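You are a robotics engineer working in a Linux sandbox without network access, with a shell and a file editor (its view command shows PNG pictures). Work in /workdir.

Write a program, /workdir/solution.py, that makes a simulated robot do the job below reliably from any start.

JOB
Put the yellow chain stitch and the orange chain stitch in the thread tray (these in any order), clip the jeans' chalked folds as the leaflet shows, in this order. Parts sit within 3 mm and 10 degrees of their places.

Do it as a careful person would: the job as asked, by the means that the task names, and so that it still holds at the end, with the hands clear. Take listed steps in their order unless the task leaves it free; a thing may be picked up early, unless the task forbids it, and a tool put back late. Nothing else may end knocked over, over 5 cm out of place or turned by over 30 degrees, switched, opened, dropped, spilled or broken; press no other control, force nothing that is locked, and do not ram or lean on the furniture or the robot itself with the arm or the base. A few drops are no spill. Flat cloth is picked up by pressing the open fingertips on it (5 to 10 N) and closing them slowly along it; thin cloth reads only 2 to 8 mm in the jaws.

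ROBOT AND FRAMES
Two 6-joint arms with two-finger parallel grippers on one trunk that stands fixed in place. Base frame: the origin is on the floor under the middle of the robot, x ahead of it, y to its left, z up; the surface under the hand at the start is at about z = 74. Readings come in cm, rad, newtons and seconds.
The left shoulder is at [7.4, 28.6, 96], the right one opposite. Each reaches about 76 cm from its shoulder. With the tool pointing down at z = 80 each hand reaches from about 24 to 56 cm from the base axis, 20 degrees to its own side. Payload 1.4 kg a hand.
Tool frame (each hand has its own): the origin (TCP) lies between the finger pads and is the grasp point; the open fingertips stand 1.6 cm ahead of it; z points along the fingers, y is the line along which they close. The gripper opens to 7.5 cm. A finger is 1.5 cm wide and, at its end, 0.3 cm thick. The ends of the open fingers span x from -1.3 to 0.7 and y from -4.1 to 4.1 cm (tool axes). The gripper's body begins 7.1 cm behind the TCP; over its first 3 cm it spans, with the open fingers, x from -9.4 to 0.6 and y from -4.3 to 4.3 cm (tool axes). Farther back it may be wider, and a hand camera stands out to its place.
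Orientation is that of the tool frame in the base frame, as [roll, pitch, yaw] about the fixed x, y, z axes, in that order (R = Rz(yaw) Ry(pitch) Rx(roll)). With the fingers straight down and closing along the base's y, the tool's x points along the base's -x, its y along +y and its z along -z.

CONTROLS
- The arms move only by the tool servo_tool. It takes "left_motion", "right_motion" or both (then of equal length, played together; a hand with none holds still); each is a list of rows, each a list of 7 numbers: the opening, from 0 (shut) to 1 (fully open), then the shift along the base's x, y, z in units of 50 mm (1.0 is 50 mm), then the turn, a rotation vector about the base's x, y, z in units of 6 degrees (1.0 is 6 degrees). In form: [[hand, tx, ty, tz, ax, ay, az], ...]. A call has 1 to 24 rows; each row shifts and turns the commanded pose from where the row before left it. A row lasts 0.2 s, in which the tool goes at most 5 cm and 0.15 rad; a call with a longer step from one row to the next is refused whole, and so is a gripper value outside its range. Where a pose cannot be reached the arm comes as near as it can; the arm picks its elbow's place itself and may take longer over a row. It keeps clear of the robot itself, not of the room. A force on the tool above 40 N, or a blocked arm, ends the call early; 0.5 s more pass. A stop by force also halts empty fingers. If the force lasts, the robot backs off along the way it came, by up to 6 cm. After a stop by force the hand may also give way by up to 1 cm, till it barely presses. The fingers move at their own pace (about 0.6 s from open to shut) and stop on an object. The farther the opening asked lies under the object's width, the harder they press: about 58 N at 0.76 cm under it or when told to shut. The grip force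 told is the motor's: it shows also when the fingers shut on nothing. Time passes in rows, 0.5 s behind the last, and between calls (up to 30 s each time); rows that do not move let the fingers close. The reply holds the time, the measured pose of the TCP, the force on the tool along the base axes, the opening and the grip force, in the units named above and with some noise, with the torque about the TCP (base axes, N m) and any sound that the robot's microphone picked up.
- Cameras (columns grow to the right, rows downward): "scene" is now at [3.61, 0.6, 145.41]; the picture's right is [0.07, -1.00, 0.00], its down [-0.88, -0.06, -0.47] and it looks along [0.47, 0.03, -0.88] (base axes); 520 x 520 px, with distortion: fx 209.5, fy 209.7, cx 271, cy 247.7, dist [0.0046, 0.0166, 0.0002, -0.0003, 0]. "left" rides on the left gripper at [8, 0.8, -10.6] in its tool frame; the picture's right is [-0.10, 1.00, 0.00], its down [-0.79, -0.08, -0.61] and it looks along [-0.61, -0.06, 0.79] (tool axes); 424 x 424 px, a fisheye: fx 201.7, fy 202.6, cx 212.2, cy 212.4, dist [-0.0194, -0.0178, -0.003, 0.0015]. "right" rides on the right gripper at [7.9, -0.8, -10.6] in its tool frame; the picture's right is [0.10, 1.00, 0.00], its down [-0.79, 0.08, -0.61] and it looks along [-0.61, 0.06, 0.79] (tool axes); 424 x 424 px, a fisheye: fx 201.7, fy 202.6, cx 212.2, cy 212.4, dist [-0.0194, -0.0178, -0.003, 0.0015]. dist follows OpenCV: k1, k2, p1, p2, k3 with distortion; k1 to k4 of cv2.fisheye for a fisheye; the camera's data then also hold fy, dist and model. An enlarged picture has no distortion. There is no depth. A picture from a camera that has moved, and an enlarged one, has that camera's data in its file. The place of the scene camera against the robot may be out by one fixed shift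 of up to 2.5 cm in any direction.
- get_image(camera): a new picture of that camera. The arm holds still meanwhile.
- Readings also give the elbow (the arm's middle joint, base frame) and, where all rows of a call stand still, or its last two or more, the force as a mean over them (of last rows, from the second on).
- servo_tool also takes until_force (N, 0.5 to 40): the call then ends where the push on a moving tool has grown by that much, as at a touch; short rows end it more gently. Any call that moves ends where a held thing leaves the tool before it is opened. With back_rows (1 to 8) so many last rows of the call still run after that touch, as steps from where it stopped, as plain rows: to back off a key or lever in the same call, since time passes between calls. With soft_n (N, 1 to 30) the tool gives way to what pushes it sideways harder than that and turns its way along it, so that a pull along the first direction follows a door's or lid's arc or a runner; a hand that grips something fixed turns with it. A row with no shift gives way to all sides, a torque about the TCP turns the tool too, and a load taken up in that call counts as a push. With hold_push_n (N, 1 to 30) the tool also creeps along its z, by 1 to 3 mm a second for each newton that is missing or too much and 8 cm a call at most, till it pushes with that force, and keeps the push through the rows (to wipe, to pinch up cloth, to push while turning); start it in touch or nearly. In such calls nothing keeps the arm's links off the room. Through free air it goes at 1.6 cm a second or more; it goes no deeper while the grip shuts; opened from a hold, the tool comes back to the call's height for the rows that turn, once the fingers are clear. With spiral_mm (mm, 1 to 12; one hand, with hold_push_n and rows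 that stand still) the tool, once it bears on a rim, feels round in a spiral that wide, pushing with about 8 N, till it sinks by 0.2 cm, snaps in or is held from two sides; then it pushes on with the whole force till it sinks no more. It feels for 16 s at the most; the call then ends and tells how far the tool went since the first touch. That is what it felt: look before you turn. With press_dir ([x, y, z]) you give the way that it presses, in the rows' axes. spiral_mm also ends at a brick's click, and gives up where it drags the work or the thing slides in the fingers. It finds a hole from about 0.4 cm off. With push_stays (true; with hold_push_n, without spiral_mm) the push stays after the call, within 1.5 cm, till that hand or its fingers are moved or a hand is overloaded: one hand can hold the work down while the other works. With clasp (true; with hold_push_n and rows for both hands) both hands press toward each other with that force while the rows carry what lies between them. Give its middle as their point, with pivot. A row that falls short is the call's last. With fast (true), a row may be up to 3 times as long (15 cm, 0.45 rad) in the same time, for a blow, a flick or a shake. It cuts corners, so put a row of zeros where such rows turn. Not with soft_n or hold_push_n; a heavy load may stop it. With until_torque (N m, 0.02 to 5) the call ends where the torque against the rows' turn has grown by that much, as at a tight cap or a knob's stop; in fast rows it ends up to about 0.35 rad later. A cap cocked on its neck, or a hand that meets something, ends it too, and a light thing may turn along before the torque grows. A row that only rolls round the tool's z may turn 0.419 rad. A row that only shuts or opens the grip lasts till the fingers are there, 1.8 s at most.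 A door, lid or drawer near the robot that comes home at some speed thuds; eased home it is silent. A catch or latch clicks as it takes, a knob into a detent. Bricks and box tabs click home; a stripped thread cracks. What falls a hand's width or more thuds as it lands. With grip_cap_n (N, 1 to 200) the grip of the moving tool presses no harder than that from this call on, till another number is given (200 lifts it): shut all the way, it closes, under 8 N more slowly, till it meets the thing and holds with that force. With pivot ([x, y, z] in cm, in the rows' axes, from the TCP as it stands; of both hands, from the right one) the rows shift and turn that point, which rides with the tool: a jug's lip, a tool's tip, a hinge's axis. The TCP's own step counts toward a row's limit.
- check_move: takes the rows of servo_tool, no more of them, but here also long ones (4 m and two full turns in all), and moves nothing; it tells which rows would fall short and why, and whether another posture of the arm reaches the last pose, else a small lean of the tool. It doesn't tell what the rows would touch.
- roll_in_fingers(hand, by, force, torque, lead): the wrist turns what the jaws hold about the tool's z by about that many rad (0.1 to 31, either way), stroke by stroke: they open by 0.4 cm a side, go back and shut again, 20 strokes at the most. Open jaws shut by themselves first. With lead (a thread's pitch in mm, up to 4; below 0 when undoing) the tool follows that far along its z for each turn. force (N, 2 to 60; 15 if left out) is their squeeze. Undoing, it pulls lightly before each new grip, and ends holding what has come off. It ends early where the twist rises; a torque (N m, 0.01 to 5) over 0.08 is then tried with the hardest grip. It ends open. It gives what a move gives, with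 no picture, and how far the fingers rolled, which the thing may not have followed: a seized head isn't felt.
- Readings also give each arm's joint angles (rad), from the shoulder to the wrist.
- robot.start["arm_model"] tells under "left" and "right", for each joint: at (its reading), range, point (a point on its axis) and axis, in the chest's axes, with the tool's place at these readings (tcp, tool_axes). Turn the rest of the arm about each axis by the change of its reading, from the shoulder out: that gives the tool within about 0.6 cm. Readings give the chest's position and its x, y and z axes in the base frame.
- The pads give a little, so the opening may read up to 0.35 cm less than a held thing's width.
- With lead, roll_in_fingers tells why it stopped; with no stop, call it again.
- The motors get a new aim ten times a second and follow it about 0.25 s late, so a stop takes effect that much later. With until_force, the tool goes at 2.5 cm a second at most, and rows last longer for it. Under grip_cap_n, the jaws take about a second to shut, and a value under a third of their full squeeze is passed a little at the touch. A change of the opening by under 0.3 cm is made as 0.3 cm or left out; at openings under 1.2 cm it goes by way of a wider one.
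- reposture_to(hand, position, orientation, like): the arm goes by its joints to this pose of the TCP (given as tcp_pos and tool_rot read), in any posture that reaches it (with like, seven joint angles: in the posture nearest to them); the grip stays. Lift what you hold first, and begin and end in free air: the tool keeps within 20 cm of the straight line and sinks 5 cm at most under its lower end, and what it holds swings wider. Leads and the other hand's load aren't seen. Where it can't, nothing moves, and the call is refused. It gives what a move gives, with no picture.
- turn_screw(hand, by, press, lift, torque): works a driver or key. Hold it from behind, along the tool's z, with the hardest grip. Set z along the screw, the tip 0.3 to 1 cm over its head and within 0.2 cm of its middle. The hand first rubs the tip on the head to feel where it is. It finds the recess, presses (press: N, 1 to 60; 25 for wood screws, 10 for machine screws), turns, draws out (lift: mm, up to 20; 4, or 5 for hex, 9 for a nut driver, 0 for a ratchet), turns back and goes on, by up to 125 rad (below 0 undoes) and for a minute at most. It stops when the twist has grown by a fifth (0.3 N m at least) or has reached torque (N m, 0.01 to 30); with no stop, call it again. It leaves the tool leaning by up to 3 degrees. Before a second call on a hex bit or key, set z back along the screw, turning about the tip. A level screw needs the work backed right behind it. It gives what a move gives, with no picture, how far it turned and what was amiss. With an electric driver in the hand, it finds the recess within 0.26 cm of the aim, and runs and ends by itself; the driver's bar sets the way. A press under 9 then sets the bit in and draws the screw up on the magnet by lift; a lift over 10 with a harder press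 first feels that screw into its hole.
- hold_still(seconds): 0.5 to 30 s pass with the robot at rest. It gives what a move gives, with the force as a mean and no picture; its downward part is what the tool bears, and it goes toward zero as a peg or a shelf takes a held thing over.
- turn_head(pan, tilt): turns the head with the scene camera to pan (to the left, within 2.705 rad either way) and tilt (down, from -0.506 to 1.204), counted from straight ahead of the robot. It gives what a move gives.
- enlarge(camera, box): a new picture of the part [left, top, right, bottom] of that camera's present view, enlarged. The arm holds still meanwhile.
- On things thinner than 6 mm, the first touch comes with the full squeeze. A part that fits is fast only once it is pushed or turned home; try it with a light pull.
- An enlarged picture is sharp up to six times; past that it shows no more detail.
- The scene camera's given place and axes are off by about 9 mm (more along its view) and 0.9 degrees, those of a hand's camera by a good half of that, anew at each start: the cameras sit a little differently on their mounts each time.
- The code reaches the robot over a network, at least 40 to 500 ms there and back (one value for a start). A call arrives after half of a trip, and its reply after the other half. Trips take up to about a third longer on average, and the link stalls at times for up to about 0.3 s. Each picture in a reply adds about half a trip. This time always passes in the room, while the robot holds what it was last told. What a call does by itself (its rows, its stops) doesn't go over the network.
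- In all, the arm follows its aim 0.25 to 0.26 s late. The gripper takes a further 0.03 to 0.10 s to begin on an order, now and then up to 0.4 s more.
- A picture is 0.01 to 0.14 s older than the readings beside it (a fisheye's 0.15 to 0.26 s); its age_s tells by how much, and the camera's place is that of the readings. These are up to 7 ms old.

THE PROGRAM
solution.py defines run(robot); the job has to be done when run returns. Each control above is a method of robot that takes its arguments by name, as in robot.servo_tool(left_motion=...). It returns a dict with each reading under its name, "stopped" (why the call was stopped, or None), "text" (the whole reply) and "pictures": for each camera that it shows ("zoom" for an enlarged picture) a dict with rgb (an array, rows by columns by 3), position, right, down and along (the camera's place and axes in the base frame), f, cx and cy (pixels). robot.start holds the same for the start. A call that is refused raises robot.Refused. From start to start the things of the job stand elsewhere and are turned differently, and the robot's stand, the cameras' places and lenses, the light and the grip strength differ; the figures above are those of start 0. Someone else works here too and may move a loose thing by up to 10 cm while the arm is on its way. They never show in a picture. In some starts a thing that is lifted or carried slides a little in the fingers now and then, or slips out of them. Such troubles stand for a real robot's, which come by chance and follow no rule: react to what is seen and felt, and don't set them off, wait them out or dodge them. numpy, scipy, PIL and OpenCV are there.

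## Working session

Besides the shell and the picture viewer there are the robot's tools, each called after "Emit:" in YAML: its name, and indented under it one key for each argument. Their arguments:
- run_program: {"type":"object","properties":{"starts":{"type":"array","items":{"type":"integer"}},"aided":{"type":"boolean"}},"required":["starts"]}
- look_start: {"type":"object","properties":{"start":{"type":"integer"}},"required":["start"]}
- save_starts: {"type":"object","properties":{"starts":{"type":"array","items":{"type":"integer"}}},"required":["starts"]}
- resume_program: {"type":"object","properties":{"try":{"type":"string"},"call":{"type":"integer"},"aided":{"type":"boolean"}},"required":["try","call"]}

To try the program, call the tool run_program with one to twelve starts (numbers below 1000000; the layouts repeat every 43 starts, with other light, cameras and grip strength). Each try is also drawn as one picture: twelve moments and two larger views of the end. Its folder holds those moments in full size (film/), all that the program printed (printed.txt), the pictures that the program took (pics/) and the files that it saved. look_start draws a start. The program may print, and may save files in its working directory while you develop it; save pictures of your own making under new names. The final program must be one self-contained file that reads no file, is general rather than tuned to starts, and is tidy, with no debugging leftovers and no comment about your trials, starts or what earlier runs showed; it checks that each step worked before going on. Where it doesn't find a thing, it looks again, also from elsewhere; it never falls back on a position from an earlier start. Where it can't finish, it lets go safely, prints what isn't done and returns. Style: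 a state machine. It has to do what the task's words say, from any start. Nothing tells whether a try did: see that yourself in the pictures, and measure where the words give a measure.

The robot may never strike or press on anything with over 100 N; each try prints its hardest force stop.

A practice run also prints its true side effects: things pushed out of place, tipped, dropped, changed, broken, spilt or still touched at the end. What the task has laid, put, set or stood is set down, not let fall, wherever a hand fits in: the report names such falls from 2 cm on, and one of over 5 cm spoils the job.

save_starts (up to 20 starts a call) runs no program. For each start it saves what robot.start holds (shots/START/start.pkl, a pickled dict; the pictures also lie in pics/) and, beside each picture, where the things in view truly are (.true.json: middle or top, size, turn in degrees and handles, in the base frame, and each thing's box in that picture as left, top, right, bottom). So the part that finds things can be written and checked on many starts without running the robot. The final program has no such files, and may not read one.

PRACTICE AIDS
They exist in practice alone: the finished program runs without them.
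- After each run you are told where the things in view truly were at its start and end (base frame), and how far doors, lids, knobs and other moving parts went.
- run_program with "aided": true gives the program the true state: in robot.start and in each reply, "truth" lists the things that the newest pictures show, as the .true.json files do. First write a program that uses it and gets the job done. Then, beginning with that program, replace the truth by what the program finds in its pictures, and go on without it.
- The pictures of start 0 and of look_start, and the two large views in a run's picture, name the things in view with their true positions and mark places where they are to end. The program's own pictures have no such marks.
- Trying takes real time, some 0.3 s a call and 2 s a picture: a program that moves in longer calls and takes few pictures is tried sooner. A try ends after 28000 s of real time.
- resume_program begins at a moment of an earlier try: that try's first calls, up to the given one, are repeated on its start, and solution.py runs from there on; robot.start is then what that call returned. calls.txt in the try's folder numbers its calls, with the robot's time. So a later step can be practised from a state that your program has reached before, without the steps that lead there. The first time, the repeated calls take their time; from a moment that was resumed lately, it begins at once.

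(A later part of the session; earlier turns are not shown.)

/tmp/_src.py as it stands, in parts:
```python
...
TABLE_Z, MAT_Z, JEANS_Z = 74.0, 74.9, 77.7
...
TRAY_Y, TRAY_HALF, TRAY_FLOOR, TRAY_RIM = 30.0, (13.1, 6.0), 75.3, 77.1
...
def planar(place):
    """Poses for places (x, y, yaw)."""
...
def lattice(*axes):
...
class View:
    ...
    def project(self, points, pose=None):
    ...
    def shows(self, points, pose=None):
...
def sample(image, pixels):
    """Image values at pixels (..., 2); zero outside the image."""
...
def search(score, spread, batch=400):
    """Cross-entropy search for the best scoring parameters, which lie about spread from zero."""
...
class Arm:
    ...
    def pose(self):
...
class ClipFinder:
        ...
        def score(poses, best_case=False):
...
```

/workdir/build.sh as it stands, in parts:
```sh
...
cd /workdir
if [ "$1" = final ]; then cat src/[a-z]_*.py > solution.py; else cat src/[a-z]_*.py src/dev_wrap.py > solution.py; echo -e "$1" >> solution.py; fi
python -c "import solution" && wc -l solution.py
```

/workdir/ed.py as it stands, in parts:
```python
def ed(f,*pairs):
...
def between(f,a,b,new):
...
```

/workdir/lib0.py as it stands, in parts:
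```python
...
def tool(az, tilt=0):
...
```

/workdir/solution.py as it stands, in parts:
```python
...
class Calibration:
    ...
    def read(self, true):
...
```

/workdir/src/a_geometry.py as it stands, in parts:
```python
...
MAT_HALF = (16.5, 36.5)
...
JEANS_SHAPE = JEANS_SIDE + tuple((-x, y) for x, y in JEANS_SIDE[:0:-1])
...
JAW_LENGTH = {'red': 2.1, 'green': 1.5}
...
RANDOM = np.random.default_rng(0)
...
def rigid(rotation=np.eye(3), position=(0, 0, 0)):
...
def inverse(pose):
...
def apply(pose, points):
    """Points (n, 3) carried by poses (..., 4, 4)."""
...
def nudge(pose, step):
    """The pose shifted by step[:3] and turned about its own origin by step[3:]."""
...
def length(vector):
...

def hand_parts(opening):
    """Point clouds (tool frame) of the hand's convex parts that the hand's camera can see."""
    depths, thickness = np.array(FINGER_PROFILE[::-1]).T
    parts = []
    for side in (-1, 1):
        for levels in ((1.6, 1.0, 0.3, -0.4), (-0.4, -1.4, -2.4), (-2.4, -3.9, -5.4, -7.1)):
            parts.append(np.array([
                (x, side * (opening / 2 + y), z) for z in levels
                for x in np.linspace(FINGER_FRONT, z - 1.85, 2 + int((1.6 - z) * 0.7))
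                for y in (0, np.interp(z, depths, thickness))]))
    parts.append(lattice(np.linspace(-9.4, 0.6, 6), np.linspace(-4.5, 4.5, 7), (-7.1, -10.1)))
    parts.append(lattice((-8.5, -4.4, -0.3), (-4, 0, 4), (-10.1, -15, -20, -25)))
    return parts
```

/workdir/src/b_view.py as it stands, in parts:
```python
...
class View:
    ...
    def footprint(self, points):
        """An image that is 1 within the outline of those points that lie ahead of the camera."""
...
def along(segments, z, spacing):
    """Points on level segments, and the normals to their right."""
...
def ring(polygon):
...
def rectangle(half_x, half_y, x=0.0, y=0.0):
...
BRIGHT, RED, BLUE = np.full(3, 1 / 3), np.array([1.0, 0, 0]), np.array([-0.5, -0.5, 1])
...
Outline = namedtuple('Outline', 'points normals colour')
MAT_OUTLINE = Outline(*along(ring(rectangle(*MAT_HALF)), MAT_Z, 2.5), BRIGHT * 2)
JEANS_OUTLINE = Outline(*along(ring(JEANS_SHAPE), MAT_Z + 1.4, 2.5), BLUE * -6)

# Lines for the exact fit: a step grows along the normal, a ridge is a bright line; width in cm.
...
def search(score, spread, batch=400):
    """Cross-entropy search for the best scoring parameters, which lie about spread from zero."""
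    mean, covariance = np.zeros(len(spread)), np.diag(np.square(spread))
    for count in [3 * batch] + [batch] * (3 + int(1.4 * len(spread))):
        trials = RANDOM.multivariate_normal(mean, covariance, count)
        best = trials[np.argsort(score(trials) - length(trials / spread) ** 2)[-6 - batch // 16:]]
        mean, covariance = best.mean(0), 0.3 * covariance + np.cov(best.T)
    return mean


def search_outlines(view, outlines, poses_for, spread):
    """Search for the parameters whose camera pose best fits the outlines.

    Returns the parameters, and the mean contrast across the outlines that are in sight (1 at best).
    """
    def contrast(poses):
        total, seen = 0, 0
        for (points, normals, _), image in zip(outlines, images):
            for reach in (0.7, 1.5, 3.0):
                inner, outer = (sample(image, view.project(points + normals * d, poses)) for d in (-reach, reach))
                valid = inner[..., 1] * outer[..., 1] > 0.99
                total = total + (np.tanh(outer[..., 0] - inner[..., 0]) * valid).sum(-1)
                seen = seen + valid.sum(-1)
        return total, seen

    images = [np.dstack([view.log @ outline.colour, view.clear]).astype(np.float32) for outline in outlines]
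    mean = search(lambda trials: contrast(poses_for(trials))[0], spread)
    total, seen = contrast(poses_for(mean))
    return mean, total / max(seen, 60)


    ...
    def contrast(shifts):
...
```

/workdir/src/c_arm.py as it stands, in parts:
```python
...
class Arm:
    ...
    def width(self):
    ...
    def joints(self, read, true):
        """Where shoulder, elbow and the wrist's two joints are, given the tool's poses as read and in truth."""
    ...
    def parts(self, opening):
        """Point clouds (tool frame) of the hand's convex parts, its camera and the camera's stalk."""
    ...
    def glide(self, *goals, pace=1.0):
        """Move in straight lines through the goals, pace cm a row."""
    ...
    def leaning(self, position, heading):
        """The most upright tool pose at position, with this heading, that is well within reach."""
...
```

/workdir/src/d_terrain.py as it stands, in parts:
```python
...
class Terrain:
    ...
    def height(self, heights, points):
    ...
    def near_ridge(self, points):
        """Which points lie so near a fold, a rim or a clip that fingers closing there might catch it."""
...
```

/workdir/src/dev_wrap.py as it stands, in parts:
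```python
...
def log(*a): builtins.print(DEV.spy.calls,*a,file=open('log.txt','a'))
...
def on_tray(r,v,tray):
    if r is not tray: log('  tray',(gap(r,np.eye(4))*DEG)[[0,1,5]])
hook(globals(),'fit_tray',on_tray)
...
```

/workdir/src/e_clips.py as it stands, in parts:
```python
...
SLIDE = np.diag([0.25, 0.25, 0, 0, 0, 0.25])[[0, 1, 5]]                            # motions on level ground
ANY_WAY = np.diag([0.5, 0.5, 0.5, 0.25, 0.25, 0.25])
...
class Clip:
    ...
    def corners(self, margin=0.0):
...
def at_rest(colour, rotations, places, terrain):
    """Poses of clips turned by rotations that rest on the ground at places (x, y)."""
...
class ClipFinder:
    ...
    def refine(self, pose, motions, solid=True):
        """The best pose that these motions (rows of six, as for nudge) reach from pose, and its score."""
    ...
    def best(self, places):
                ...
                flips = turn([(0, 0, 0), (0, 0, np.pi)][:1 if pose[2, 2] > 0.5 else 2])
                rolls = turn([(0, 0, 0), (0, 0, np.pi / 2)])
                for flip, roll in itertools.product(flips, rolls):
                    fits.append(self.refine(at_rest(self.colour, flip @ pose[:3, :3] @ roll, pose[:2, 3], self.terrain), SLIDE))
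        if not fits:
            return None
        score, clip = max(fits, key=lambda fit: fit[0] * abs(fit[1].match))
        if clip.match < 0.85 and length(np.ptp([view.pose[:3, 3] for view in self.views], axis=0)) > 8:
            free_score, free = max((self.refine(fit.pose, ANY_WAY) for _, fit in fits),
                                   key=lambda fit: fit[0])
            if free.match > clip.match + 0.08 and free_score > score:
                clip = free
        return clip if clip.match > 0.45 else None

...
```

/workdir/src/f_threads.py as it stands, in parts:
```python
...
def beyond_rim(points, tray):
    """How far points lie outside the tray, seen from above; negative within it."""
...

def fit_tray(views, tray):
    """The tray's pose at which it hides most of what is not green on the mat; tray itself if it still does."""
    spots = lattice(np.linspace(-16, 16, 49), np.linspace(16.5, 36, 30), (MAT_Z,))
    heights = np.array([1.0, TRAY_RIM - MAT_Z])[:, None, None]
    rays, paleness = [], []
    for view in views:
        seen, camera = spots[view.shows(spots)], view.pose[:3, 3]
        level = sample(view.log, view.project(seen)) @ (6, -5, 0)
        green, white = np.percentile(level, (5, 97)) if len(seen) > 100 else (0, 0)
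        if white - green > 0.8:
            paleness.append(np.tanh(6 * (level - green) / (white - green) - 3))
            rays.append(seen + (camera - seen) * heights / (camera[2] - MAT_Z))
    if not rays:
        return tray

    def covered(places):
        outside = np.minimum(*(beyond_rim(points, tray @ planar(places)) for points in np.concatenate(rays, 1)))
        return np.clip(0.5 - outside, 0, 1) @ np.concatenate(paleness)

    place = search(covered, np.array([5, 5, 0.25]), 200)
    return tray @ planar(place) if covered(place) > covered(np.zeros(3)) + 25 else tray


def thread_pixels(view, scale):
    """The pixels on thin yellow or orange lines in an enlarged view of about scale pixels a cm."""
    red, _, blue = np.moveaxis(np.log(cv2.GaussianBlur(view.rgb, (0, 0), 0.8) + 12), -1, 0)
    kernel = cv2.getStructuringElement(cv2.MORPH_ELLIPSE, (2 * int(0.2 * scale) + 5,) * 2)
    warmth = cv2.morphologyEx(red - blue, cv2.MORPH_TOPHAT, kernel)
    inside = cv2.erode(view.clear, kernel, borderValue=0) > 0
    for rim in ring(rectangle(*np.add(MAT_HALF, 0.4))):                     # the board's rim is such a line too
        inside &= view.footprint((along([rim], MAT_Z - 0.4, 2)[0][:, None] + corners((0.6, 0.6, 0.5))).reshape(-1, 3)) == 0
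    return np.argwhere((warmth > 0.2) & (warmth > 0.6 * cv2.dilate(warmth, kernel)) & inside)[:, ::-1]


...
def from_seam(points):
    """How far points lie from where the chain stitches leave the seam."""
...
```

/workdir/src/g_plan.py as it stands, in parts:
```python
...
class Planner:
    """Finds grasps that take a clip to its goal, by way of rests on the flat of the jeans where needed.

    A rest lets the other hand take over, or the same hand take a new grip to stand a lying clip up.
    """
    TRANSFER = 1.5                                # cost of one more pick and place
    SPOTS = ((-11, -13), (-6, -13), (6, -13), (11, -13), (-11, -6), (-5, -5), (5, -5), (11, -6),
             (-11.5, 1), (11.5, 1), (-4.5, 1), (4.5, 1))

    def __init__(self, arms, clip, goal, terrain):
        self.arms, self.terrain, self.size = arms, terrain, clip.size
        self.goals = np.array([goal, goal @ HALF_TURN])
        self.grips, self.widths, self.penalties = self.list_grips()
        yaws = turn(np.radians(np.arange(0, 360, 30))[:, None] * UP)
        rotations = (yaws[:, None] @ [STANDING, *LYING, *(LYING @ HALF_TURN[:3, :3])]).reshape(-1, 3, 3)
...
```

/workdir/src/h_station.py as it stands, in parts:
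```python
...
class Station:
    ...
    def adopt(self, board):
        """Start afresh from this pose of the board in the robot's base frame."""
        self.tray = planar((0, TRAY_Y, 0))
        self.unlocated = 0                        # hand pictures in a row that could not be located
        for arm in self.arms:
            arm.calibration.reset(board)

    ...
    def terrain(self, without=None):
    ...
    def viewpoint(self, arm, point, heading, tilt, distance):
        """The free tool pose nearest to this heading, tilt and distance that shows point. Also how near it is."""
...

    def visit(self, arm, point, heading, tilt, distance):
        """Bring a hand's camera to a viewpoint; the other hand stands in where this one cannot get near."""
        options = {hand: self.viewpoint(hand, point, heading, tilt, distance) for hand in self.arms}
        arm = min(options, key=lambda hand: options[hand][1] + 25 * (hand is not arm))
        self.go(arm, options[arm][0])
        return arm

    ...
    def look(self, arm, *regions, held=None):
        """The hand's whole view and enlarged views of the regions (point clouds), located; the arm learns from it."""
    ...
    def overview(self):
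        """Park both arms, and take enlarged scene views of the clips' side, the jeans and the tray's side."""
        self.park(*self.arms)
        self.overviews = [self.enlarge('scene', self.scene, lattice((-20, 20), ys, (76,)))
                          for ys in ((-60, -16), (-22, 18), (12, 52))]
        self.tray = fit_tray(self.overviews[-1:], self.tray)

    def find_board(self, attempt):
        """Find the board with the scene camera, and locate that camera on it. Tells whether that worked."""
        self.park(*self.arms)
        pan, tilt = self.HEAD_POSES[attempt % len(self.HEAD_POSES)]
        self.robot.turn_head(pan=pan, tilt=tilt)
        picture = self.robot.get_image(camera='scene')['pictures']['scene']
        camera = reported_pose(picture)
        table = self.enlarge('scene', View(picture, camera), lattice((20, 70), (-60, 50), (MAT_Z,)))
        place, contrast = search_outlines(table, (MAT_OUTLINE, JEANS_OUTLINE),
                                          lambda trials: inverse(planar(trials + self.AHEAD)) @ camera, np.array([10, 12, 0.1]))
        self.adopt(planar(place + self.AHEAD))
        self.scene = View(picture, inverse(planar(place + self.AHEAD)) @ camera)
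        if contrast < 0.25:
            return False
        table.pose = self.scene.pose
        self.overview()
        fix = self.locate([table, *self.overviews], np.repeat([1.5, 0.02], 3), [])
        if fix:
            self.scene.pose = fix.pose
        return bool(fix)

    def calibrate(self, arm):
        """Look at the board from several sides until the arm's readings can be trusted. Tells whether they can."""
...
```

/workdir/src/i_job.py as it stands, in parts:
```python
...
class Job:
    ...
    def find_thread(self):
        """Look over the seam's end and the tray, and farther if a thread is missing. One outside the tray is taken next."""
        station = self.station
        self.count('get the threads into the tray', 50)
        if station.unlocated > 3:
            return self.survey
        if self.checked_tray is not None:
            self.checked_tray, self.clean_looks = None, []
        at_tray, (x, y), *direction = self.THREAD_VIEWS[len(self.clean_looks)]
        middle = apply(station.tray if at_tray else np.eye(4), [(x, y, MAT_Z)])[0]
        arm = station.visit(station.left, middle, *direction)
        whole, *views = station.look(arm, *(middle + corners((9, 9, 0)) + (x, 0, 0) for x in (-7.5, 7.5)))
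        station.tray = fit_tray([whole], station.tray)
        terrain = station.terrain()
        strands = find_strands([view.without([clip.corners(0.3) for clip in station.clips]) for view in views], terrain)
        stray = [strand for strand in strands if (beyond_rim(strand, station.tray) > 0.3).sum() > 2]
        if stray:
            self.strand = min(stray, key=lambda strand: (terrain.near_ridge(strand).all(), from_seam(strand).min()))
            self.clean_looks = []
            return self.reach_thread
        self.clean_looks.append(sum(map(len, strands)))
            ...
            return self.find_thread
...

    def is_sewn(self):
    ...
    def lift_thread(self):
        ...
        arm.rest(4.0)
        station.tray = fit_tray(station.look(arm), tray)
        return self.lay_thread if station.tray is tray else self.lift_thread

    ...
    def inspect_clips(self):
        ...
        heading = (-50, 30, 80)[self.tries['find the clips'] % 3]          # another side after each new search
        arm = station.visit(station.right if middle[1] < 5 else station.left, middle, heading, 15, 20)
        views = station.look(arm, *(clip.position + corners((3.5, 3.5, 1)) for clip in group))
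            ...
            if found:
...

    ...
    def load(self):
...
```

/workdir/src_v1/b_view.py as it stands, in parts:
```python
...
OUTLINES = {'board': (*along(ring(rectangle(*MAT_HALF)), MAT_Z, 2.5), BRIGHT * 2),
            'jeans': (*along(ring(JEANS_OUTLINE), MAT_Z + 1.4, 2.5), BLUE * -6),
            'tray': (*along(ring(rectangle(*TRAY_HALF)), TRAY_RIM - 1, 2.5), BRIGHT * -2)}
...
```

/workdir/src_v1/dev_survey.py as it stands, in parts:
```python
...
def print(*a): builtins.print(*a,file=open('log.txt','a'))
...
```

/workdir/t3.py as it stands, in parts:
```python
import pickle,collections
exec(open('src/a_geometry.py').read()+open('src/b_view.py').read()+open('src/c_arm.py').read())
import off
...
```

```bash
cd /workdir && cat > /tmp/e4.py <<'EOF'
from ed import *
between('f_threads.py','def fit_tray','def thread_pixels','''def fit_tray(view, tray):
    """The tray's pose, sought around tray, at which it hides most of what is not green on the mat.

    That is tray itself unless another is clearly better, and None if the view does not show the tray.
    """
    spots, camera = lattice(np.linspace(-16, 16, 49), np.linspace(16.5, 36, 30), (MAT_Z,)), view.pose[:3, 3]
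    spots = spots[view.shows(spots)]
    level = sample(view.log, view.project(spots)) @ (6, -5, 0)
    green, white = np.percentile(level, (5, 97)) if len(spots) > 100 else (0, 0)
    if white - green < 0.8:
        return None
    paleness = np.tanh(6 * (level - green) / (white - green) - 3)
    walls = [spots + (camera - spots) * height / (camera[2] - MAT_Z) for height in (1.0, TRAY_RIM - MAT_Z)]

    def covered(places):
        outside = np.minimum(*(beyond_rim(points, tray @ planar(places)) for points in walls))
        return np.clip(0.5 - outside, 0, 1) @ paleness

    place = search(covered, np.array([5, 5, 0.25]), 200)
    if covered(place) < 250:
        return None
    return tray @ planar(place) if covered(place) > covered(np.zeros(3)) + 25 else tray


''')
ed('h_station.py','self.tray = fit_tray(self.overviews[-1:], self.tray)','self.find_tray(self.overviews[-1])',
"""        return bool(fix)

""","""        return bool(fix) and self.find_tray(self.overviews[-1])

    def find_tray(self, view):
        \"\"\"Bring the tray's pose up to date. Tells whether the view shows the tray.\"\"\"
        found = fit_tray(view, self.tray)
        self.tray = self.tray if found is None else found
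        return found is not None

""",
"Find the board with the scene camera, and locate that camera on it. Tells whether that worked.",
"Find the board and the tray with the scene camera, and locate that camera. Tells whether that worked.",
"        self.tray = planar((0, TRAY_Y, 0))\n","        self.tray = planar((0, TRAY_Y, 0))        # where the search for the tray begins\n")
ed('i_job.py','station.tray = fit_tray([whole], station.tray)','station.find_tray(whole)',
'station.tray = fit_tray(station.look(arm), tray)','station.find_tray(station.look(arm)[0])')
ed('dev_wrap.py',"    if r is not tray: log(","    if r is None: log('  notray')\n    elif r is not tray: log(")
EOF
python /tmp/e4.py && ./build.sh final && cat > t42.py <<'EOF'
from dl import *
import sys,collections
T0=planar((0,30,0));R=collections.defaultdict(list)
G=fit_tray.__globals__;_s=G['search'];last=[None]
def spy(score,*a):
    p=_s(score,*a);last[0]=float(score(p));return p
G['search']=spy
for run in sys.argv[1:]:
    LOG,views=load(run);k=0
    for e in LOG:
        if 'bodies' in e: continue
        if 'w' in e and e['state'] in('find_thread','lift_thread'): V=views(e)[0];key=e['state']
        elif 'w' not in e and e['state']=='find_clips': V=views(e)[2];key='scene'
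        else: continue
        last[0]=-1;r=fit_tray(V,T0);R[key].append((last[0],r is T0))
for k,r in R.items(): r=np.array(r);print(k,len(r),np.percentile(r[:,0],(0,5,50,95,100)).round(),'same',r[:,1].mean())
EOF
python t42.py runs/026_start* runs/027_start*
```

```text
1771 solution.py
find_thread 80 [391. 412. 461. 770. 783.] same 1.0
lift_thread 32 [361. 400. 536. 669. 673.] same 1.0
scene 64 [667. 672. 696. 702. 702.] same 1.0
```

```bash
cd /workdir && python - <<'EOF'
import ast,re,collections
s=open('solution.py').read();t=ast.parse(s)
words=collections.Counter(re.findall(r'[A-Za-z_]\w*',s))
defs=set()
for n in ast.walk(t):
    if isinstance(n,(ast.FunctionDef,ast.ClassDef)): defs.add(n.name)
    if isinstance(n,ast.Name) and isinstance(n.ctx,ast.Store): defs.add(n.id)
    if isinstance(n,ast.Attribute) and isinstance(n.ctx,ast.Store): defs.add(n.attr)
    if isinstance(n,ast.alias): defs.add(n.asname or n.name)
    if isinstance(n,ast.arg): defs.add(n.arg)
print('once:',[d for d in defs if words[d]==1])
for f in ast.walk(t):
    if isinstance(f,ast.FunctionDef):
        st={n.id for n in ast.walk(f) if isinstance(n,ast.Name) and isinstance(n.ctx,ast.Store)}|{a.arg for a in f.args.args}
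        ld={n.id for n in ast.walk(f) if isinstance(n,ast.Name) and isinstance(n.ctx,ast.Load)}
        u=st-ld-{'_','self'}
        if u: print(f.name,u)
L=s.split('\n');print(collections.Counter(min(len(l)//5*5,135) for l in L if len(l)>115))
EOF
awk 'length>120{print FILENAME":"FNR": "$0}' src/[a-z]_*.py | cut -c5-
```

```text
once: []
Counter({115: 20, 120: 19, 125: 6, 130: 1})
b_view.py:252:     outline = np.vstack([np.linspace(a, b, 12)[1:-1] * (1, side, 1) for side in (-1, 1) for a, b in zip(edge, edge[1:])])
c_arm.py:199:         return [*map(np.vstack, zip(joints, joints[1:])), *(apply(self.pose(), part) for part in self.parts(self.width()))]
d_terrain.py:38:         index = np.clip(np.round((points[..., :2] - self.CORNER) / self.CELL), 0, np.subtract(self.SHAPE, 1)).astype(int)
d_terrain.py:50:         return self.height(cv2.distanceTransform(np.uint8(self.solid == self.ground), cv2.DIST_L2, 5), points) * self.CELL < 2
e_clips.py:40:         face = lattice(*[[side / 2] if k == axis else (np.arange(n) + 0.5) / n - 0.5 for k, n in enumerate(counts)]) * size
e_clips.py:45:         slot = np.where(above_jaws > 0, 0, np.where(above_jaws > 0.3 - JAW_LENGTH[colour], 0.24, 0.36))      # half its width
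e_clips.py:104:         step = search(lambda trials: 20 * score(nudge(pose, trials @ motions)), np.ones(len(motions)), len(motions) * 30)
e_clips.py:128:                     fits.append(self.refine(at_rest(self.colour, flip @ pose[:3, :3] @ roll, pose[:2, 3], self.terrain), SLIDE))
f_threads.py:41:         inside &= view.footprint((along([rim], MAT_Z - 0.4, 2)[0][:, None] + corners((0.6, 0.6, 0.5))).reshape(-1, 3)) == 0
f_threads.py:75:     return [strand for strand in (points[labels == k] for k in range(count)) if length(np.ptp(strand, axis=0)) > shortest]
g_plan.py:72:         self.rests = rests[terrain.clearance(rests, lattice(*np.linspace(-0.5, 0.5, 3) * clip.size[:, None]), 1.0) > -0.1]
g_plan.py:79:         for heading, (below_top, pad, penalty) in itertools.product((0, 90, 180, 270), ((1.15, 1.1, 0), (1.0, 1.45, 0.4))):
h_station.py:78:         while view.fisheye and length(np.abs(middle - size / 2) + half) > 0.55 * size:       # stay within the lens's circle
h_station.py:92:                 step, _ = search_outlines(bare[0], (MAT_OUTLINE, JEANS_OUTLINE), lambda trials: nudge(guess, trials), wide)
h_station.py:141:                                           lambda trials: inverse(planar(trials + self.AHEAD)) @ camera, np.array([10, 12, 0.1]))
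i_job.py:56:         """Note that a thing was missed from close by. Tells whether a new search had just found it at the same point."""
i_job.py:82:         """Look over the seam's end and the tray, and farther if a thread is missing. One outside the tray is taken next."""
i_job.py:114:         distance = (-from_seam(strand) if self.is_sewn() else cdist(strand, outside).min(1)) + 100 * terrain.near_ridge(strand)
i_job.py:144:         arm.glide(rigid(tool[:3, :3], start + 2 * (end - start) / length(end - start)), arm.leaning(end, heading), pace=0.8)
i_job.py:221:         arm = station.visit(station.right if point[1] < 5 else station.left, point, (-20, 40)[attempt >= len(self.SWEEP)], 15, 28)
i_job.py:322:         sunk = -self.station.terrain().clearance(self.goal, lattice(*np.linspace(-0.5, 0.5, 3) * self.clip.size[:, None]), 0.25)
i_job.py:403:         """See the clip with the hand's camera and the scene's. It counts as placed only if it sits right at its mark."""
```

```bash
cd /workdir && cat > /tmp/e5.py <<'EOF'
from ed import *
import glob,re
ed('a_geometry.py','''def hand_parts''','''def box_points(size):
    """The corners and the middles of the edges and faces of a box."""
    return lattice(*np.linspace(-0.5, 0.5, 3) * size[:, None])


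def hand_parts''')
ed('b_view.py',
"""    outline = np.vstack([np.linspace(a, b, 12)[1:-1] * (1, side, 1) for side in (-1, 1) for a, b in zip(edge, edge[1:])])
    tangents = np.repeat([(b - a) * (1, side, 1) for side in (-1, 1) for a, b in zip(edge, edge[1:])], 10, 0)
""","""    segments = [(a * (1, side, 1), b * (1, side, 1)) for side in (-1, 1) for a, b in zip(edge, edge[1:])]
    outline = np.vstack([np.linspace(a, b, 12)[1:-1] for a, b in segments])
    tangents = np.repeat([b - a for a, b in segments], 10, 0)
""")
ed('c_arm.py',"""        return [*map(np.vstack, zip(joints, joints[1:])), *(apply(self.pose(), part) for part in self.parts(self.width()))]
""","""        links = map(np.vstack, zip(joints, joints[1:]))
        return [*links, *(apply(self.pose(), part) for part in self.parts(self.width()))]
""")
ed('d_terrain.py',"""        index = np.clip(np.round((points[..., :2] - self.CORNER) / self.CELL), 0, np.subtract(self.SHAPE, 1)).astype(int)
""","""        index = np.round((points[..., :2] - self.CORNER) / self.CELL).astype(int)
        index = np.clip(index, 0, np.subtract(self.SHAPE, 1))
""","""        return self.height(cv2.distanceTransform(np.uint8(self.solid == self.ground), cv2.DIST_L2, 5), points) * self.CELL < 2
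""","""        distances = cv2.distanceTransform(np.uint8(self.solid == self.ground), cv2.DIST_L2, 5) * self.CELL
        return self.height(distances, points) < 2
""")
ed('e_clips.py',"""        face = lattice(*[[side / 2] if k == axis else (np.arange(n) + 0.5) / n - 0.5 for k, n in enumerate(counts)]) * size
""","""        shares = [[side / 2] if k == axis else (np.arange(n) + 0.5) / n - 0.5 for k, n in enumerate(counts)]
        face = lattice(*shares) * size
""","""        slot = np.where(above_jaws > 0, 0, np.where(above_jaws > 0.3 - JAW_LENGTH[colour], 0.24, 0.36))      # half its width
        areas.append(plastic * (np.abs(y) >= slot) *""","""        half_slot = np.where(above_jaws > 0, 0, np.where(above_jaws > 0.3 - JAW_LENGTH[colour], 0.24, 0.36))
        areas.append(plastic * (np.abs(y) >= half_slot) *""",
"""        step = search(lambda trials: 20 * score(nudge(pose, trials @ motions)), np.ones(len(motions)), len(motions) * 30)
""","""        step = search(lambda steps: 20 * score(nudge(pose, steps @ motions)), np.ones(len(motions)), len(motions) * 30)
""","""                    fits.append(self.refine(at_rest(self.colour, flip @ pose[:3, :3] @ roll, pose[:2, 3], self.terrain), SLIDE))
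""","""                    seed = at_rest(self.colour, flip @ pose[:3, :3] @ roll, pose[:2, 3], self.terrain)
                    fits.append(self.refine(seed, SLIDE))
""","""            free_score, free = max((self.refine(fit.pose, ANY_WAY) for _, fit in fits),
                                   key=lambda fit: fit[0])
""","""            free_score, free = max((self.refine(fit.pose, ANY_WAY) for _, fit in fits), key=lambda fit: fit[0])
""")
ed('f_threads.py',"""        inside &= view.footprint((along([rim], MAT_Z - 0.4, 2)[0][:, None] + corners((0.6, 0.6, 0.5))).reshape(-1, 3)) == 0
""","""        band = along([rim], MAT_Z - 0.4, 2)[0][:, None] + corners((0.6, 0.6, 0.5))
        inside &= view.footprint(band.reshape(-1, 3)) == 0
""","""    return [strand for strand in (points[labels == k] for k in range(count)) if length(np.ptp(strand, axis=0)) > shortest]
""","""    strands = [points[labels == k] for k in range(count)]
    return [strand for strand in strands if length(np.ptp(strand, axis=0)) > shortest]
""")
ed('g_plan.py',"lattice(*np.linspace(-0.5, 0.5, 3) * clip.size[:, None])","box_points(clip.size)",
"""        for heading, (below_top, pad, penalty) in itertools.product((0, 90, 180, 270), ((1.15, 1.1, 0), (1.0, 1.45, 0.4))):
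""","""        for heading, (below_top, pad, penalty) in itertools.product((0, 90, 180, 270), self.DEPTHS):
""","""    SPOTS = (""","""    DEPTHS = ((1.15, 1.1, 0), (1.0, 1.45, 0.4))   # the held point under the clip's top and along the tool, and its cost
    SPOTS = (""")
ed('h_station.py',"0.55 * size:       # stay within the lens's circle","0.55 * size:      # out of the lens's circle",
"""                step, _ = search_outlines(bare[0], (MAT_OUTLINE, JEANS_OUTLINE), lambda trials: nudge(guess, trials), wide)
""","""                step, _ = search_outlines(bare[0], lambda steps: nudge(guess, steps), wide)
""","""        place, contrast = search_outlines(table, (MAT_OUTLINE, JEANS_OUTLINE),
                                          lambda trials: inverse(planar(trials + self.AHEAD)) @ camera, np.array([10, 12, 0.1]))
""","""        place, contrast = search_outlines(table, lambda places: inverse(planar(places + self.AHEAD)) @ camera,
                                          np.array([10, 12, 0.1]))
""")
ed('b_view.py',"""MAT_OUTLINE = Outline(*along(ring(rectangle(*MAT_HALF)), MAT_Z, 2.5), BRIGHT * 2)
JEANS_OUTLINE = Outline(*along(ring(JEANS_SHAPE), MAT_Z + 1.4, 2.5), BLUE * -6)
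""","""OUTLINES = (Outline(*along(ring(rectangle(*MAT_HALF)), MAT_Z, 2.5), BRIGHT * 2),
            Outline(*along(ring(JEANS_SHAPE), MAT_Z + 1.4, 2.5), BLUE * -6))
""","def search_outlines(view, outlines, poses_for, spread):","def search_outlines(view, poses_for, spread):",
"best fits the outlines.","best fits the outlines of the mat and the jeans.",
"zip(outlines, images)","zip(OUTLINES, images)","for outline in outlines]","for outline in OUTLINES]",
"lambda trials: contrast(poses_for(trials))[0]","lambda draws: contrast(poses_for(draws))[0]",
"""        trials = RANDOM.multivariate_normal(mean, covariance, count)
        best = trials[np.argsort(score(trials) - length(trials / spread) ** 2)[-6 - batch // 16:]]
""","""        draws = RANDOM.multivariate_normal(mean, covariance, count)
        best = draws[np.argsort(score(draws) - length(draws / spread) ** 2)[-6 - batch // 16:]]
""")
ed('i_job.py',"Note that a thing was missed from close by. Tells whether a new search had just found it at the same point.",
"Note that a thing was missed from close by. Tells whether a new search had found it at the same point.",
"Look over the seam's end and the tray, and farther if a thread is missing. One outside the tray is taken next.",
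"Look over the seam's end and the tray, and farther if a thread is missing. A stray one is taken next.",
"""        distance = (-from_seam(strand) if self.is_sewn() else cdist(strand, outside).min(1)) + 100 * terrain.near_ridge(strand)
""","""        distance = -from_seam(strand) if self.is_sewn() else cdist(strand, outside).min(1)
        distance += 100 * terrain.near_ridge(strand)
""","""        arm.glide(rigid(tool[:3, :3], start + 2 * (end - start) / length(end - start)), arm.leaning(end, heading), pace=0.8)
""","""        lifted = rigid(tool[:3, :3], start + 2 * (end - start) / length(end - start))
        arm.glide(lifted, arm.leaning(end, heading), pace=0.8)
""","""        arm = station.visit(station.right if point[1] < 5 else station.left, point, (-20, 40)[attempt >= len(self.SWEEP)], 15, 28)
""","""        arm = station.visit(point, -20 if attempt < len(self.SWEEP) else 40, 15, 28)
""","station.visit(station.right if middle[1] < 5 else station.left, middle, heading, 15, 20)","station.visit(middle, heading, 15, 20)",
"station.visit(station.left, middle, *direction)","station.visit(middle, *direction)",
"lattice(*np.linspace(-0.5, 0.5, 3) * self.clip.size[:, None])","box_points(self.clip.size)",
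"See the clip with the hand's camera and the scene's. It counts as placed only if it sits right at its mark.",
"See the clip with the hand's camera and the scene's. It counts as placed if it sits right at its mark.")
ed('h_station.py','''    def visit(self, arm, point, heading, tilt, distance):
        """Bring a hand's camera to a viewpoint; the other hand stands in where this one cannot get near."""
        options = {hand: self.viewpoint(hand, point, heading, tilt, distance) for hand in self.arms}
        arm = min(options, key=lambda hand: options[hand][1] + 25 * (hand is not arm))
''','''    def visit(self, point, heading, tilt, distance):
        """Bring the nearer hand's camera to a viewpoint; the other hand stands in where it cannot get there."""
        nearer = self.right if point[1] < 5 else self.left
        options = {arm: self.viewpoint(arm, point, heading, tilt, distance) for arm in self.arms}
        arm = min(options, key=lambda arm: options[arm][1] + 25 * (arm is not nearer))
''')
EOF
python /tmp/e5.py && ./build.sh final && awk 'length>120{print FILENAME":"FNR": "$0}' src/[a-z]_*.py | cut -c5-; grep -n -i "trial\|debug\|earlier\|start [0-9]" solution.py; ./build.sh "$(cat /tmp/x.py)"
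```

```text
1787 solution.py
1892 solution.py
```

Emit:
run_program:
  starts: [18,19,20,21,22,23,24,25,26,27,28,29]

```text
start 18: the program crashed; ended at 11 s after 8 calls; force stops 0; side effects: none; picture: runs/030_start18/film.png
truly, at the start (base frame, cm): tray top [55.5, 31.0, 75.3], turned 0.0 degrees; red fold clip middle [45.5, -24.0, 77.2], turned 0.0 degrees; red fold clip middle [50.5, -24.0, 77.2], turned 0.0 degrees; red fold clip middle [55.5, -24.0, 77.2], turned 0.0 degrees; red fold clip middle [60.5, -24.0, 77.2], turned 0.0 degrees; red fold clip middle [65.5, -24.0, 77.2], turned 0.0 degrees; green dart clip middle [45.9, -27.0, 76.7], turned 125.0 degrees; green dart clip middle [54.5, -39.6, 75.8], turned -133.0 degrees; green dart clip middle [59.6, -37.9, 74.6], turned -5.0 degrees; green dart clip middle [47.9, -35.8, 76.7], turned 39.0 degrees; jeans on the padded form middle [55.5, -0.5, 77.2], turned -90.0 degrees; unpicking board middle [55.5, 1.0, 75.0], turned -90.0 degrees; thread tray middle [55.5, 31.0, 76.0], turned 0.0 degrees
truly, at the end (base frame, cm): yellow chain stitch middle [54.1, 6.1, 77.5]; tray top [55.5, 31.0, 75.3], turned 0.0 degrees; orange chain stitch middle [56.9, 6.1, 77.5]; red fold clip middle [45.5, -24.0, 77.2], turned 0.0 degrees; red fold clip middle [50.5, -24.0, 77.2], turned 0.0 degrees; red fold clip middle [55.5, -24.0, 77.2], turned 0.0 degrees; red fold clip middle [60.5, -24.0, 77.2], turned 0.0 degrees; red fold clip middle [65.5, -24.0, 77.2], turned 0.0 degrees; green dart clip middle [45.9, -27.0, 76.7], turned 125.0 degrees; green dart clip middle [54.5, -39.6, 75.8], turned -133.0 degrees; green dart clip middle [59.6, -37.9, 74.6], turned -5.0 degrees; green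 dart clip middle [47.9, -35.8, 76.7], turned 39.0 degrees; thread tray middle [55.5, 31.0, 76.0], turned 0.0 degrees
Traceback (most recent call last):
  File "solution.py", line 1886, in run
    DEV.spy=Spy(robot);DEV.job=Job(DEV.spy);DEV.setup(DEV.job);DEV.job.run();pickle.dump(MOVES,open('moves.pkl','wb'));log('END t=%.0f cpu %.0f'%(DEV.spy.t,time.process_time()))
                                                               ~~~~~~~~~~~^^
  File "solution.py", line 1357, in run
    state = state()
  File "solution.py", line 1871, in g
    try: r=f(self)
           ~^^^^^^
  File "solution.py", line 1396, in survey
    if not station.find_board(self.count('find the board', 8)):
           ~~~~~~~~~~~~~~~~~~^^^^^^^^^^^^^^^^^^^^^^^^^^^^^^^^^
  File "solution.py", line 1826, in g
    r=f(*a,**k);after(r,*a,**k);return r
  File "solution.py", line 1297, in find_board
    self.overview()
    ~~~~~~~~~~~~~^^
  File "solution.py", line 1826, in g
    r=f(*a,**k);after(r,*a,**k);return r
                ~~~~~^^^^^^^^^^
  File "solution.py", line 1845, in <lambda>
    hook(Station,'overview',lambda r,st:(log('  overview',[v.picture['n'] for v in st.overviews]),record(st.overviews)))
                                                                                                  ~~~~~~^^^^^^^^^^^^^^
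  File "solution.py", line 1832, in record
    REC.append(dict(call=DEV.spy.calls,n=[v.picture.get('n') for v in views],pose=views[0].pose,tray=st.tray,truth=DEV.spy.truth,B=getattr(DEV.spy,'B',None),state=DEV.state,clips=[(c.colour,c.pose) for c in st.clips],**k));pickle.dump(REC,open('log.pkl','wb'))
                                                                                                                                                                                                                               ~~~~~~~~~~~^^^^^^^^^^^^^^^^^^^^^^^^^^
AttributeError: Can't get local object 'Spy.__getattr__.<locals>.f'

start 19: the program crashed; ended at 9 s after 8 calls; force stops 0; side effects: none; picture: runs/030_start19/film.png
truly, at the start (base frame, cm): yellow chain stitch middle [34.1, 6.1, 77.5]; tray top [35.5, 31.0, 75.3], turned 0.0 degrees; red fold clip middle [25.5, -24.0, 77.2], turned 0.0 degrees; red fold clip middle [30.5, -24.0, 77.2], turned 0.0 degrees; red fold clip middle [35.5, -24.0, 77.2], turned 0.0 degrees; red fold clip middle [40.5, -24.0, 77.2], turned 0.0 degrees; red fold clip middle [45.5, -24.0, 77.2], turned 0.0 degrees; green dart clip middle [30.6, -42.8, 75.8], turned 137.0 degrees; green dart clip middle [21.6, -32.0, 76.7], turned -27.0 degrees; green dart clip middle [34.4, -27.9, 76.7], turned 138.0 degrees; green dart clip middle [40.6, -39.6, 75.8], turned -86.0 degrees; jeans on the padded form middle [35.5, -0.5, 77.2], turned -90.0 degrees; unpicking board middle [35.5, 1.0, 75.0], turned -90.0 degrees; thread tray middle [35.5, 31.0, 76.0], turned 0.0 degrees
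truly, at the end (base frame, cm): yellow chain stitch middle [34.1, 6.1, 77.5]; tray top [35.5, 31.0, 75.3], turned 0.0 degrees; orange chain stitch middle [36.9, 6.1, 77.5]; red fold clip middle [25.5, -24.0, 77.2], turned 0.0 degrees; red fold clip middle [30.5, -24.0, 77.2], turned 0.0 degrees; red fold clip middle [35.5, -24.0, 77.2], turned 0.0 degrees; red fold clip middle [40.5, -24.0, 77.2], turned 0.0 degrees; red fold clip middle [45.5, -24.0, 77.2], turned 0.0 degrees; green dart clip middle [30.6, -42.8, 75.8], turned 137.0 degrees; green dart clip middle [21.6, -32.0, 76.7], turned -27.0 degrees; green dart clip middle [34.4, -27.9, 76.7], turned 138.0 degrees; green dart clip middle [40.6, -39.6, 75.8], turned -86.0 degrees; thread tray middle [35.5, 31.0, 76.0], turned 0.0 degrees; small blue jeans middle [59.9, 53.4, 77.0], its own corners (two of the hem, then the upper outer ends) [[59.2, 54.5, 74.2], [51.5, 53.7, 74.6], [49.6, 48.0, 75.6], [59.3, 59.3, 80.1]], the middle of its top edge [60.2, 52.2, 77.6], 22% lying open
Traceback (most recent call last):
  File "solution.py", line 1886, in run
    DEV.spy=Spy(robot);DEV.job=Job(DEV.spy);DEV.setup(DEV.job);DEV.job.run();pickle.dump(MOVES,open('moves.pkl','wb'));log('END t=%.0f cpu %.0f'%(DEV.spy.t,time.process_time()))
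                                                               ~~~~~~~~~~~^^
  File "solution.py", line 1357, in run
    state = state()
  File "solution.py", line 1871, in g
    try: r=f(self)
           ~^^^^^^
  File "solution.py", line 1396, in survey
    if not station.find_board(self.count('find the board', 8)):
           ~~~~~~~~~~~~~~~~~~^^^^^^^^^^^^^^^^^^^^^^^^^^^^^^^^^
  File "solution.py", line 1826, in g
    r=f(*a,**k);after(r,*a,**k);return r
  File "solution.py", line 1297, in find_board
    self.overview()
    ~~~~~~~~~~~~~^^
  File "solution.py", line 1826, in g
    r=f(*a,**k);after(r,*a,**k);return r
                ~~~~~^^^^^^^^^^
  File "solution.py", line 1845, in <lambda>
    hook(Station,'overview',lambda r,st:(log('  overview',[v.picture['n'] for v in st.overviews]),record(st.overviews)))
                                                                                                  ~~~~~~^^^^^^^^^^^^^^
  File "solution.py", line 1832, in record
    REC.append(dict(call=DEV.spy.calls,n=[v.picture.get('n') for v in views],pose=views[0].pose,tray=st.tray,truth=DEV.spy.truth,B=getattr(DEV.spy,'B',None),state=DEV.state,clips=[(c.colour,c.pose) for c in st.clips],**k));pickle.dump(REC,open('log.pkl','wb'))
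                                                                                                                                                                                                                               ~~~~~~~~~~~^^^^^^^^^^^^^^^^^^^^^^^^^^
AttributeError: Can't get local object 'Spy.__getattr__.<locals>.f'

start 20: the program crashed; ended at 11 s after 8 calls; force stops 0; side effects: none; picture: runs/030_start20/film.png
truly, at the start (base frame, cm): tray top [50.5, 36.0, 75.3], turned 0.0 degrees; red fold clip middle [40.5, -19.0, 77.2], turned 0.0 degrees; red fold clip middle [45.5, -19.0, 77.2], turned 0.0 degrees; red fold clip middle [50.5, -19.0, 77.2], turned 0.0 degrees; red fold clip middle [55.5, -19.0, 77.2], turned 0.0 degrees; red fold clip middle [60.5, -19.0, 77.2], turned 0.0 degrees; green dart clip middle [56.0, -33.4, 74.6], turned 121.0 degrees; green dart clip middle [57.9, -37.7, 75.8], turned -43.0 degrees; green dart clip middle [62.4, -21.9, 76.7], turned -83.0 degrees; green dart clip middle [43.8, -29.9, 76.7], turned -91.0 degrees; jeans on the padded form middle [50.5, 4.5, 77.2], turned -90.0 degrees; unpicking board middle [50.5, 6.0, 75.0], turned -90.0 degrees; thread tray middle [50.5, 36.0, 76.0], turned 0.0 degrees
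truly, at the end (base frame, cm): yellow chain stitch middle [49.1, 11.1, 77.5]; tray top [50.5, 36.0, 75.3], turned 0.0 degrees; orange chain stitch middle [51.9, 11.1, 77.5]; red fold clip middle [40.5, -19.0, 77.2], turned 0.0 degrees; red fold clip middle [45.5, -19.0, 77.2], turned 0.0 degrees; red fold clip middle [50.5, -19.0, 77.2], turned 0.0 degrees; red fold clip middle [55.5, -19.0, 77.2], turned 0.0 degrees; red fold clip middle [60.5, -19.0, 77.2], turned 0.0 degrees; green dart clip middle [56.0, -33.4, 74.6], turned 121.0 degrees; green dart clip middle [57.9, -37.7, 75.8], turned -43.0 degrees; green dart clip middle [62.4, -21.9, 76.7], turned -83.0 degrees; green dart clip middle [43.8, -29.9, 76.7], turned -91.0 degrees; thread tray middle [50.5, 36.0, 76.0], turned 0.0 degrees
Traceback (most recent call last):
  File "solution.py", line 1886, in run
    DEV.spy=Spy(robot);DEV.job=Job(DEV.spy);DEV.setup(DEV.job);DEV.job.run();pickle.dump(MOVES,open('moves.pkl','wb'));log('END t=%.0f cpu %.0f'%(DEV.spy.t,time.process_time()))
                                                               ~~~~~~~~~~~^^
  File "solution.py", line 1357, in run
    state = state()
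  File "solution.py", line 1871, in g
    try: r=f(self)
           ~^^^^^^
  File "solution.py", line 1396, in survey
    if not station.find_board(self.count('find the board', 8)):
           ~~~~~~~~~~~~~~~~~~^^^^^^^^^^^^^^^^^^^^^^^^^^^^^^^^^
  File "solution.py", line 1826, in g
    r=f(*a,**k);after(r,*a,**k);return r
  File "solution.py", line 1297, in find_board
    self.overview()
    ~~~~~~~~~~~~~^^
  File "solution.py", line 1826, in g
    r=f(*a,**k);after(r,*a,**k);return r
                ~~~~~^^^^^^^^^^
  File "solution.py", line 1845, in <lambda>
    hook(Station,'overview',lambda r,st:(log('  overview',[v.picture['n'] for v in st.overviews]),record(st.overviews)))
                                                                                                  ~~~~~~^^^^^^^^^^^^^^
  File "solution.py", line 1832, in record
    REC.append(dict(call=DEV.spy.calls,n=[v.picture.get('n') for v in views],pose=views[0].pose,tray=st.tray,truth=DEV.spy.truth,B=getattr(DEV.spy,'B',None),state=DEV.state,clips=[(c.colour,c.pose) for c in st.clips],**k));pickle.dump(REC,open('log.pkl','wb'))
                                                                                                                                                                                                                               ~~~~~~~~~~~^^^^^^^^^^^^^^^^^^^^^^^^^^
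AttributeError: Can't get local object 'Spy.__getattr__.<locals>.f'

start 21: the program crashed; ended at 10 s after 8 calls; force stops 0; side effects: none; picture: runs/030_start21/film.png
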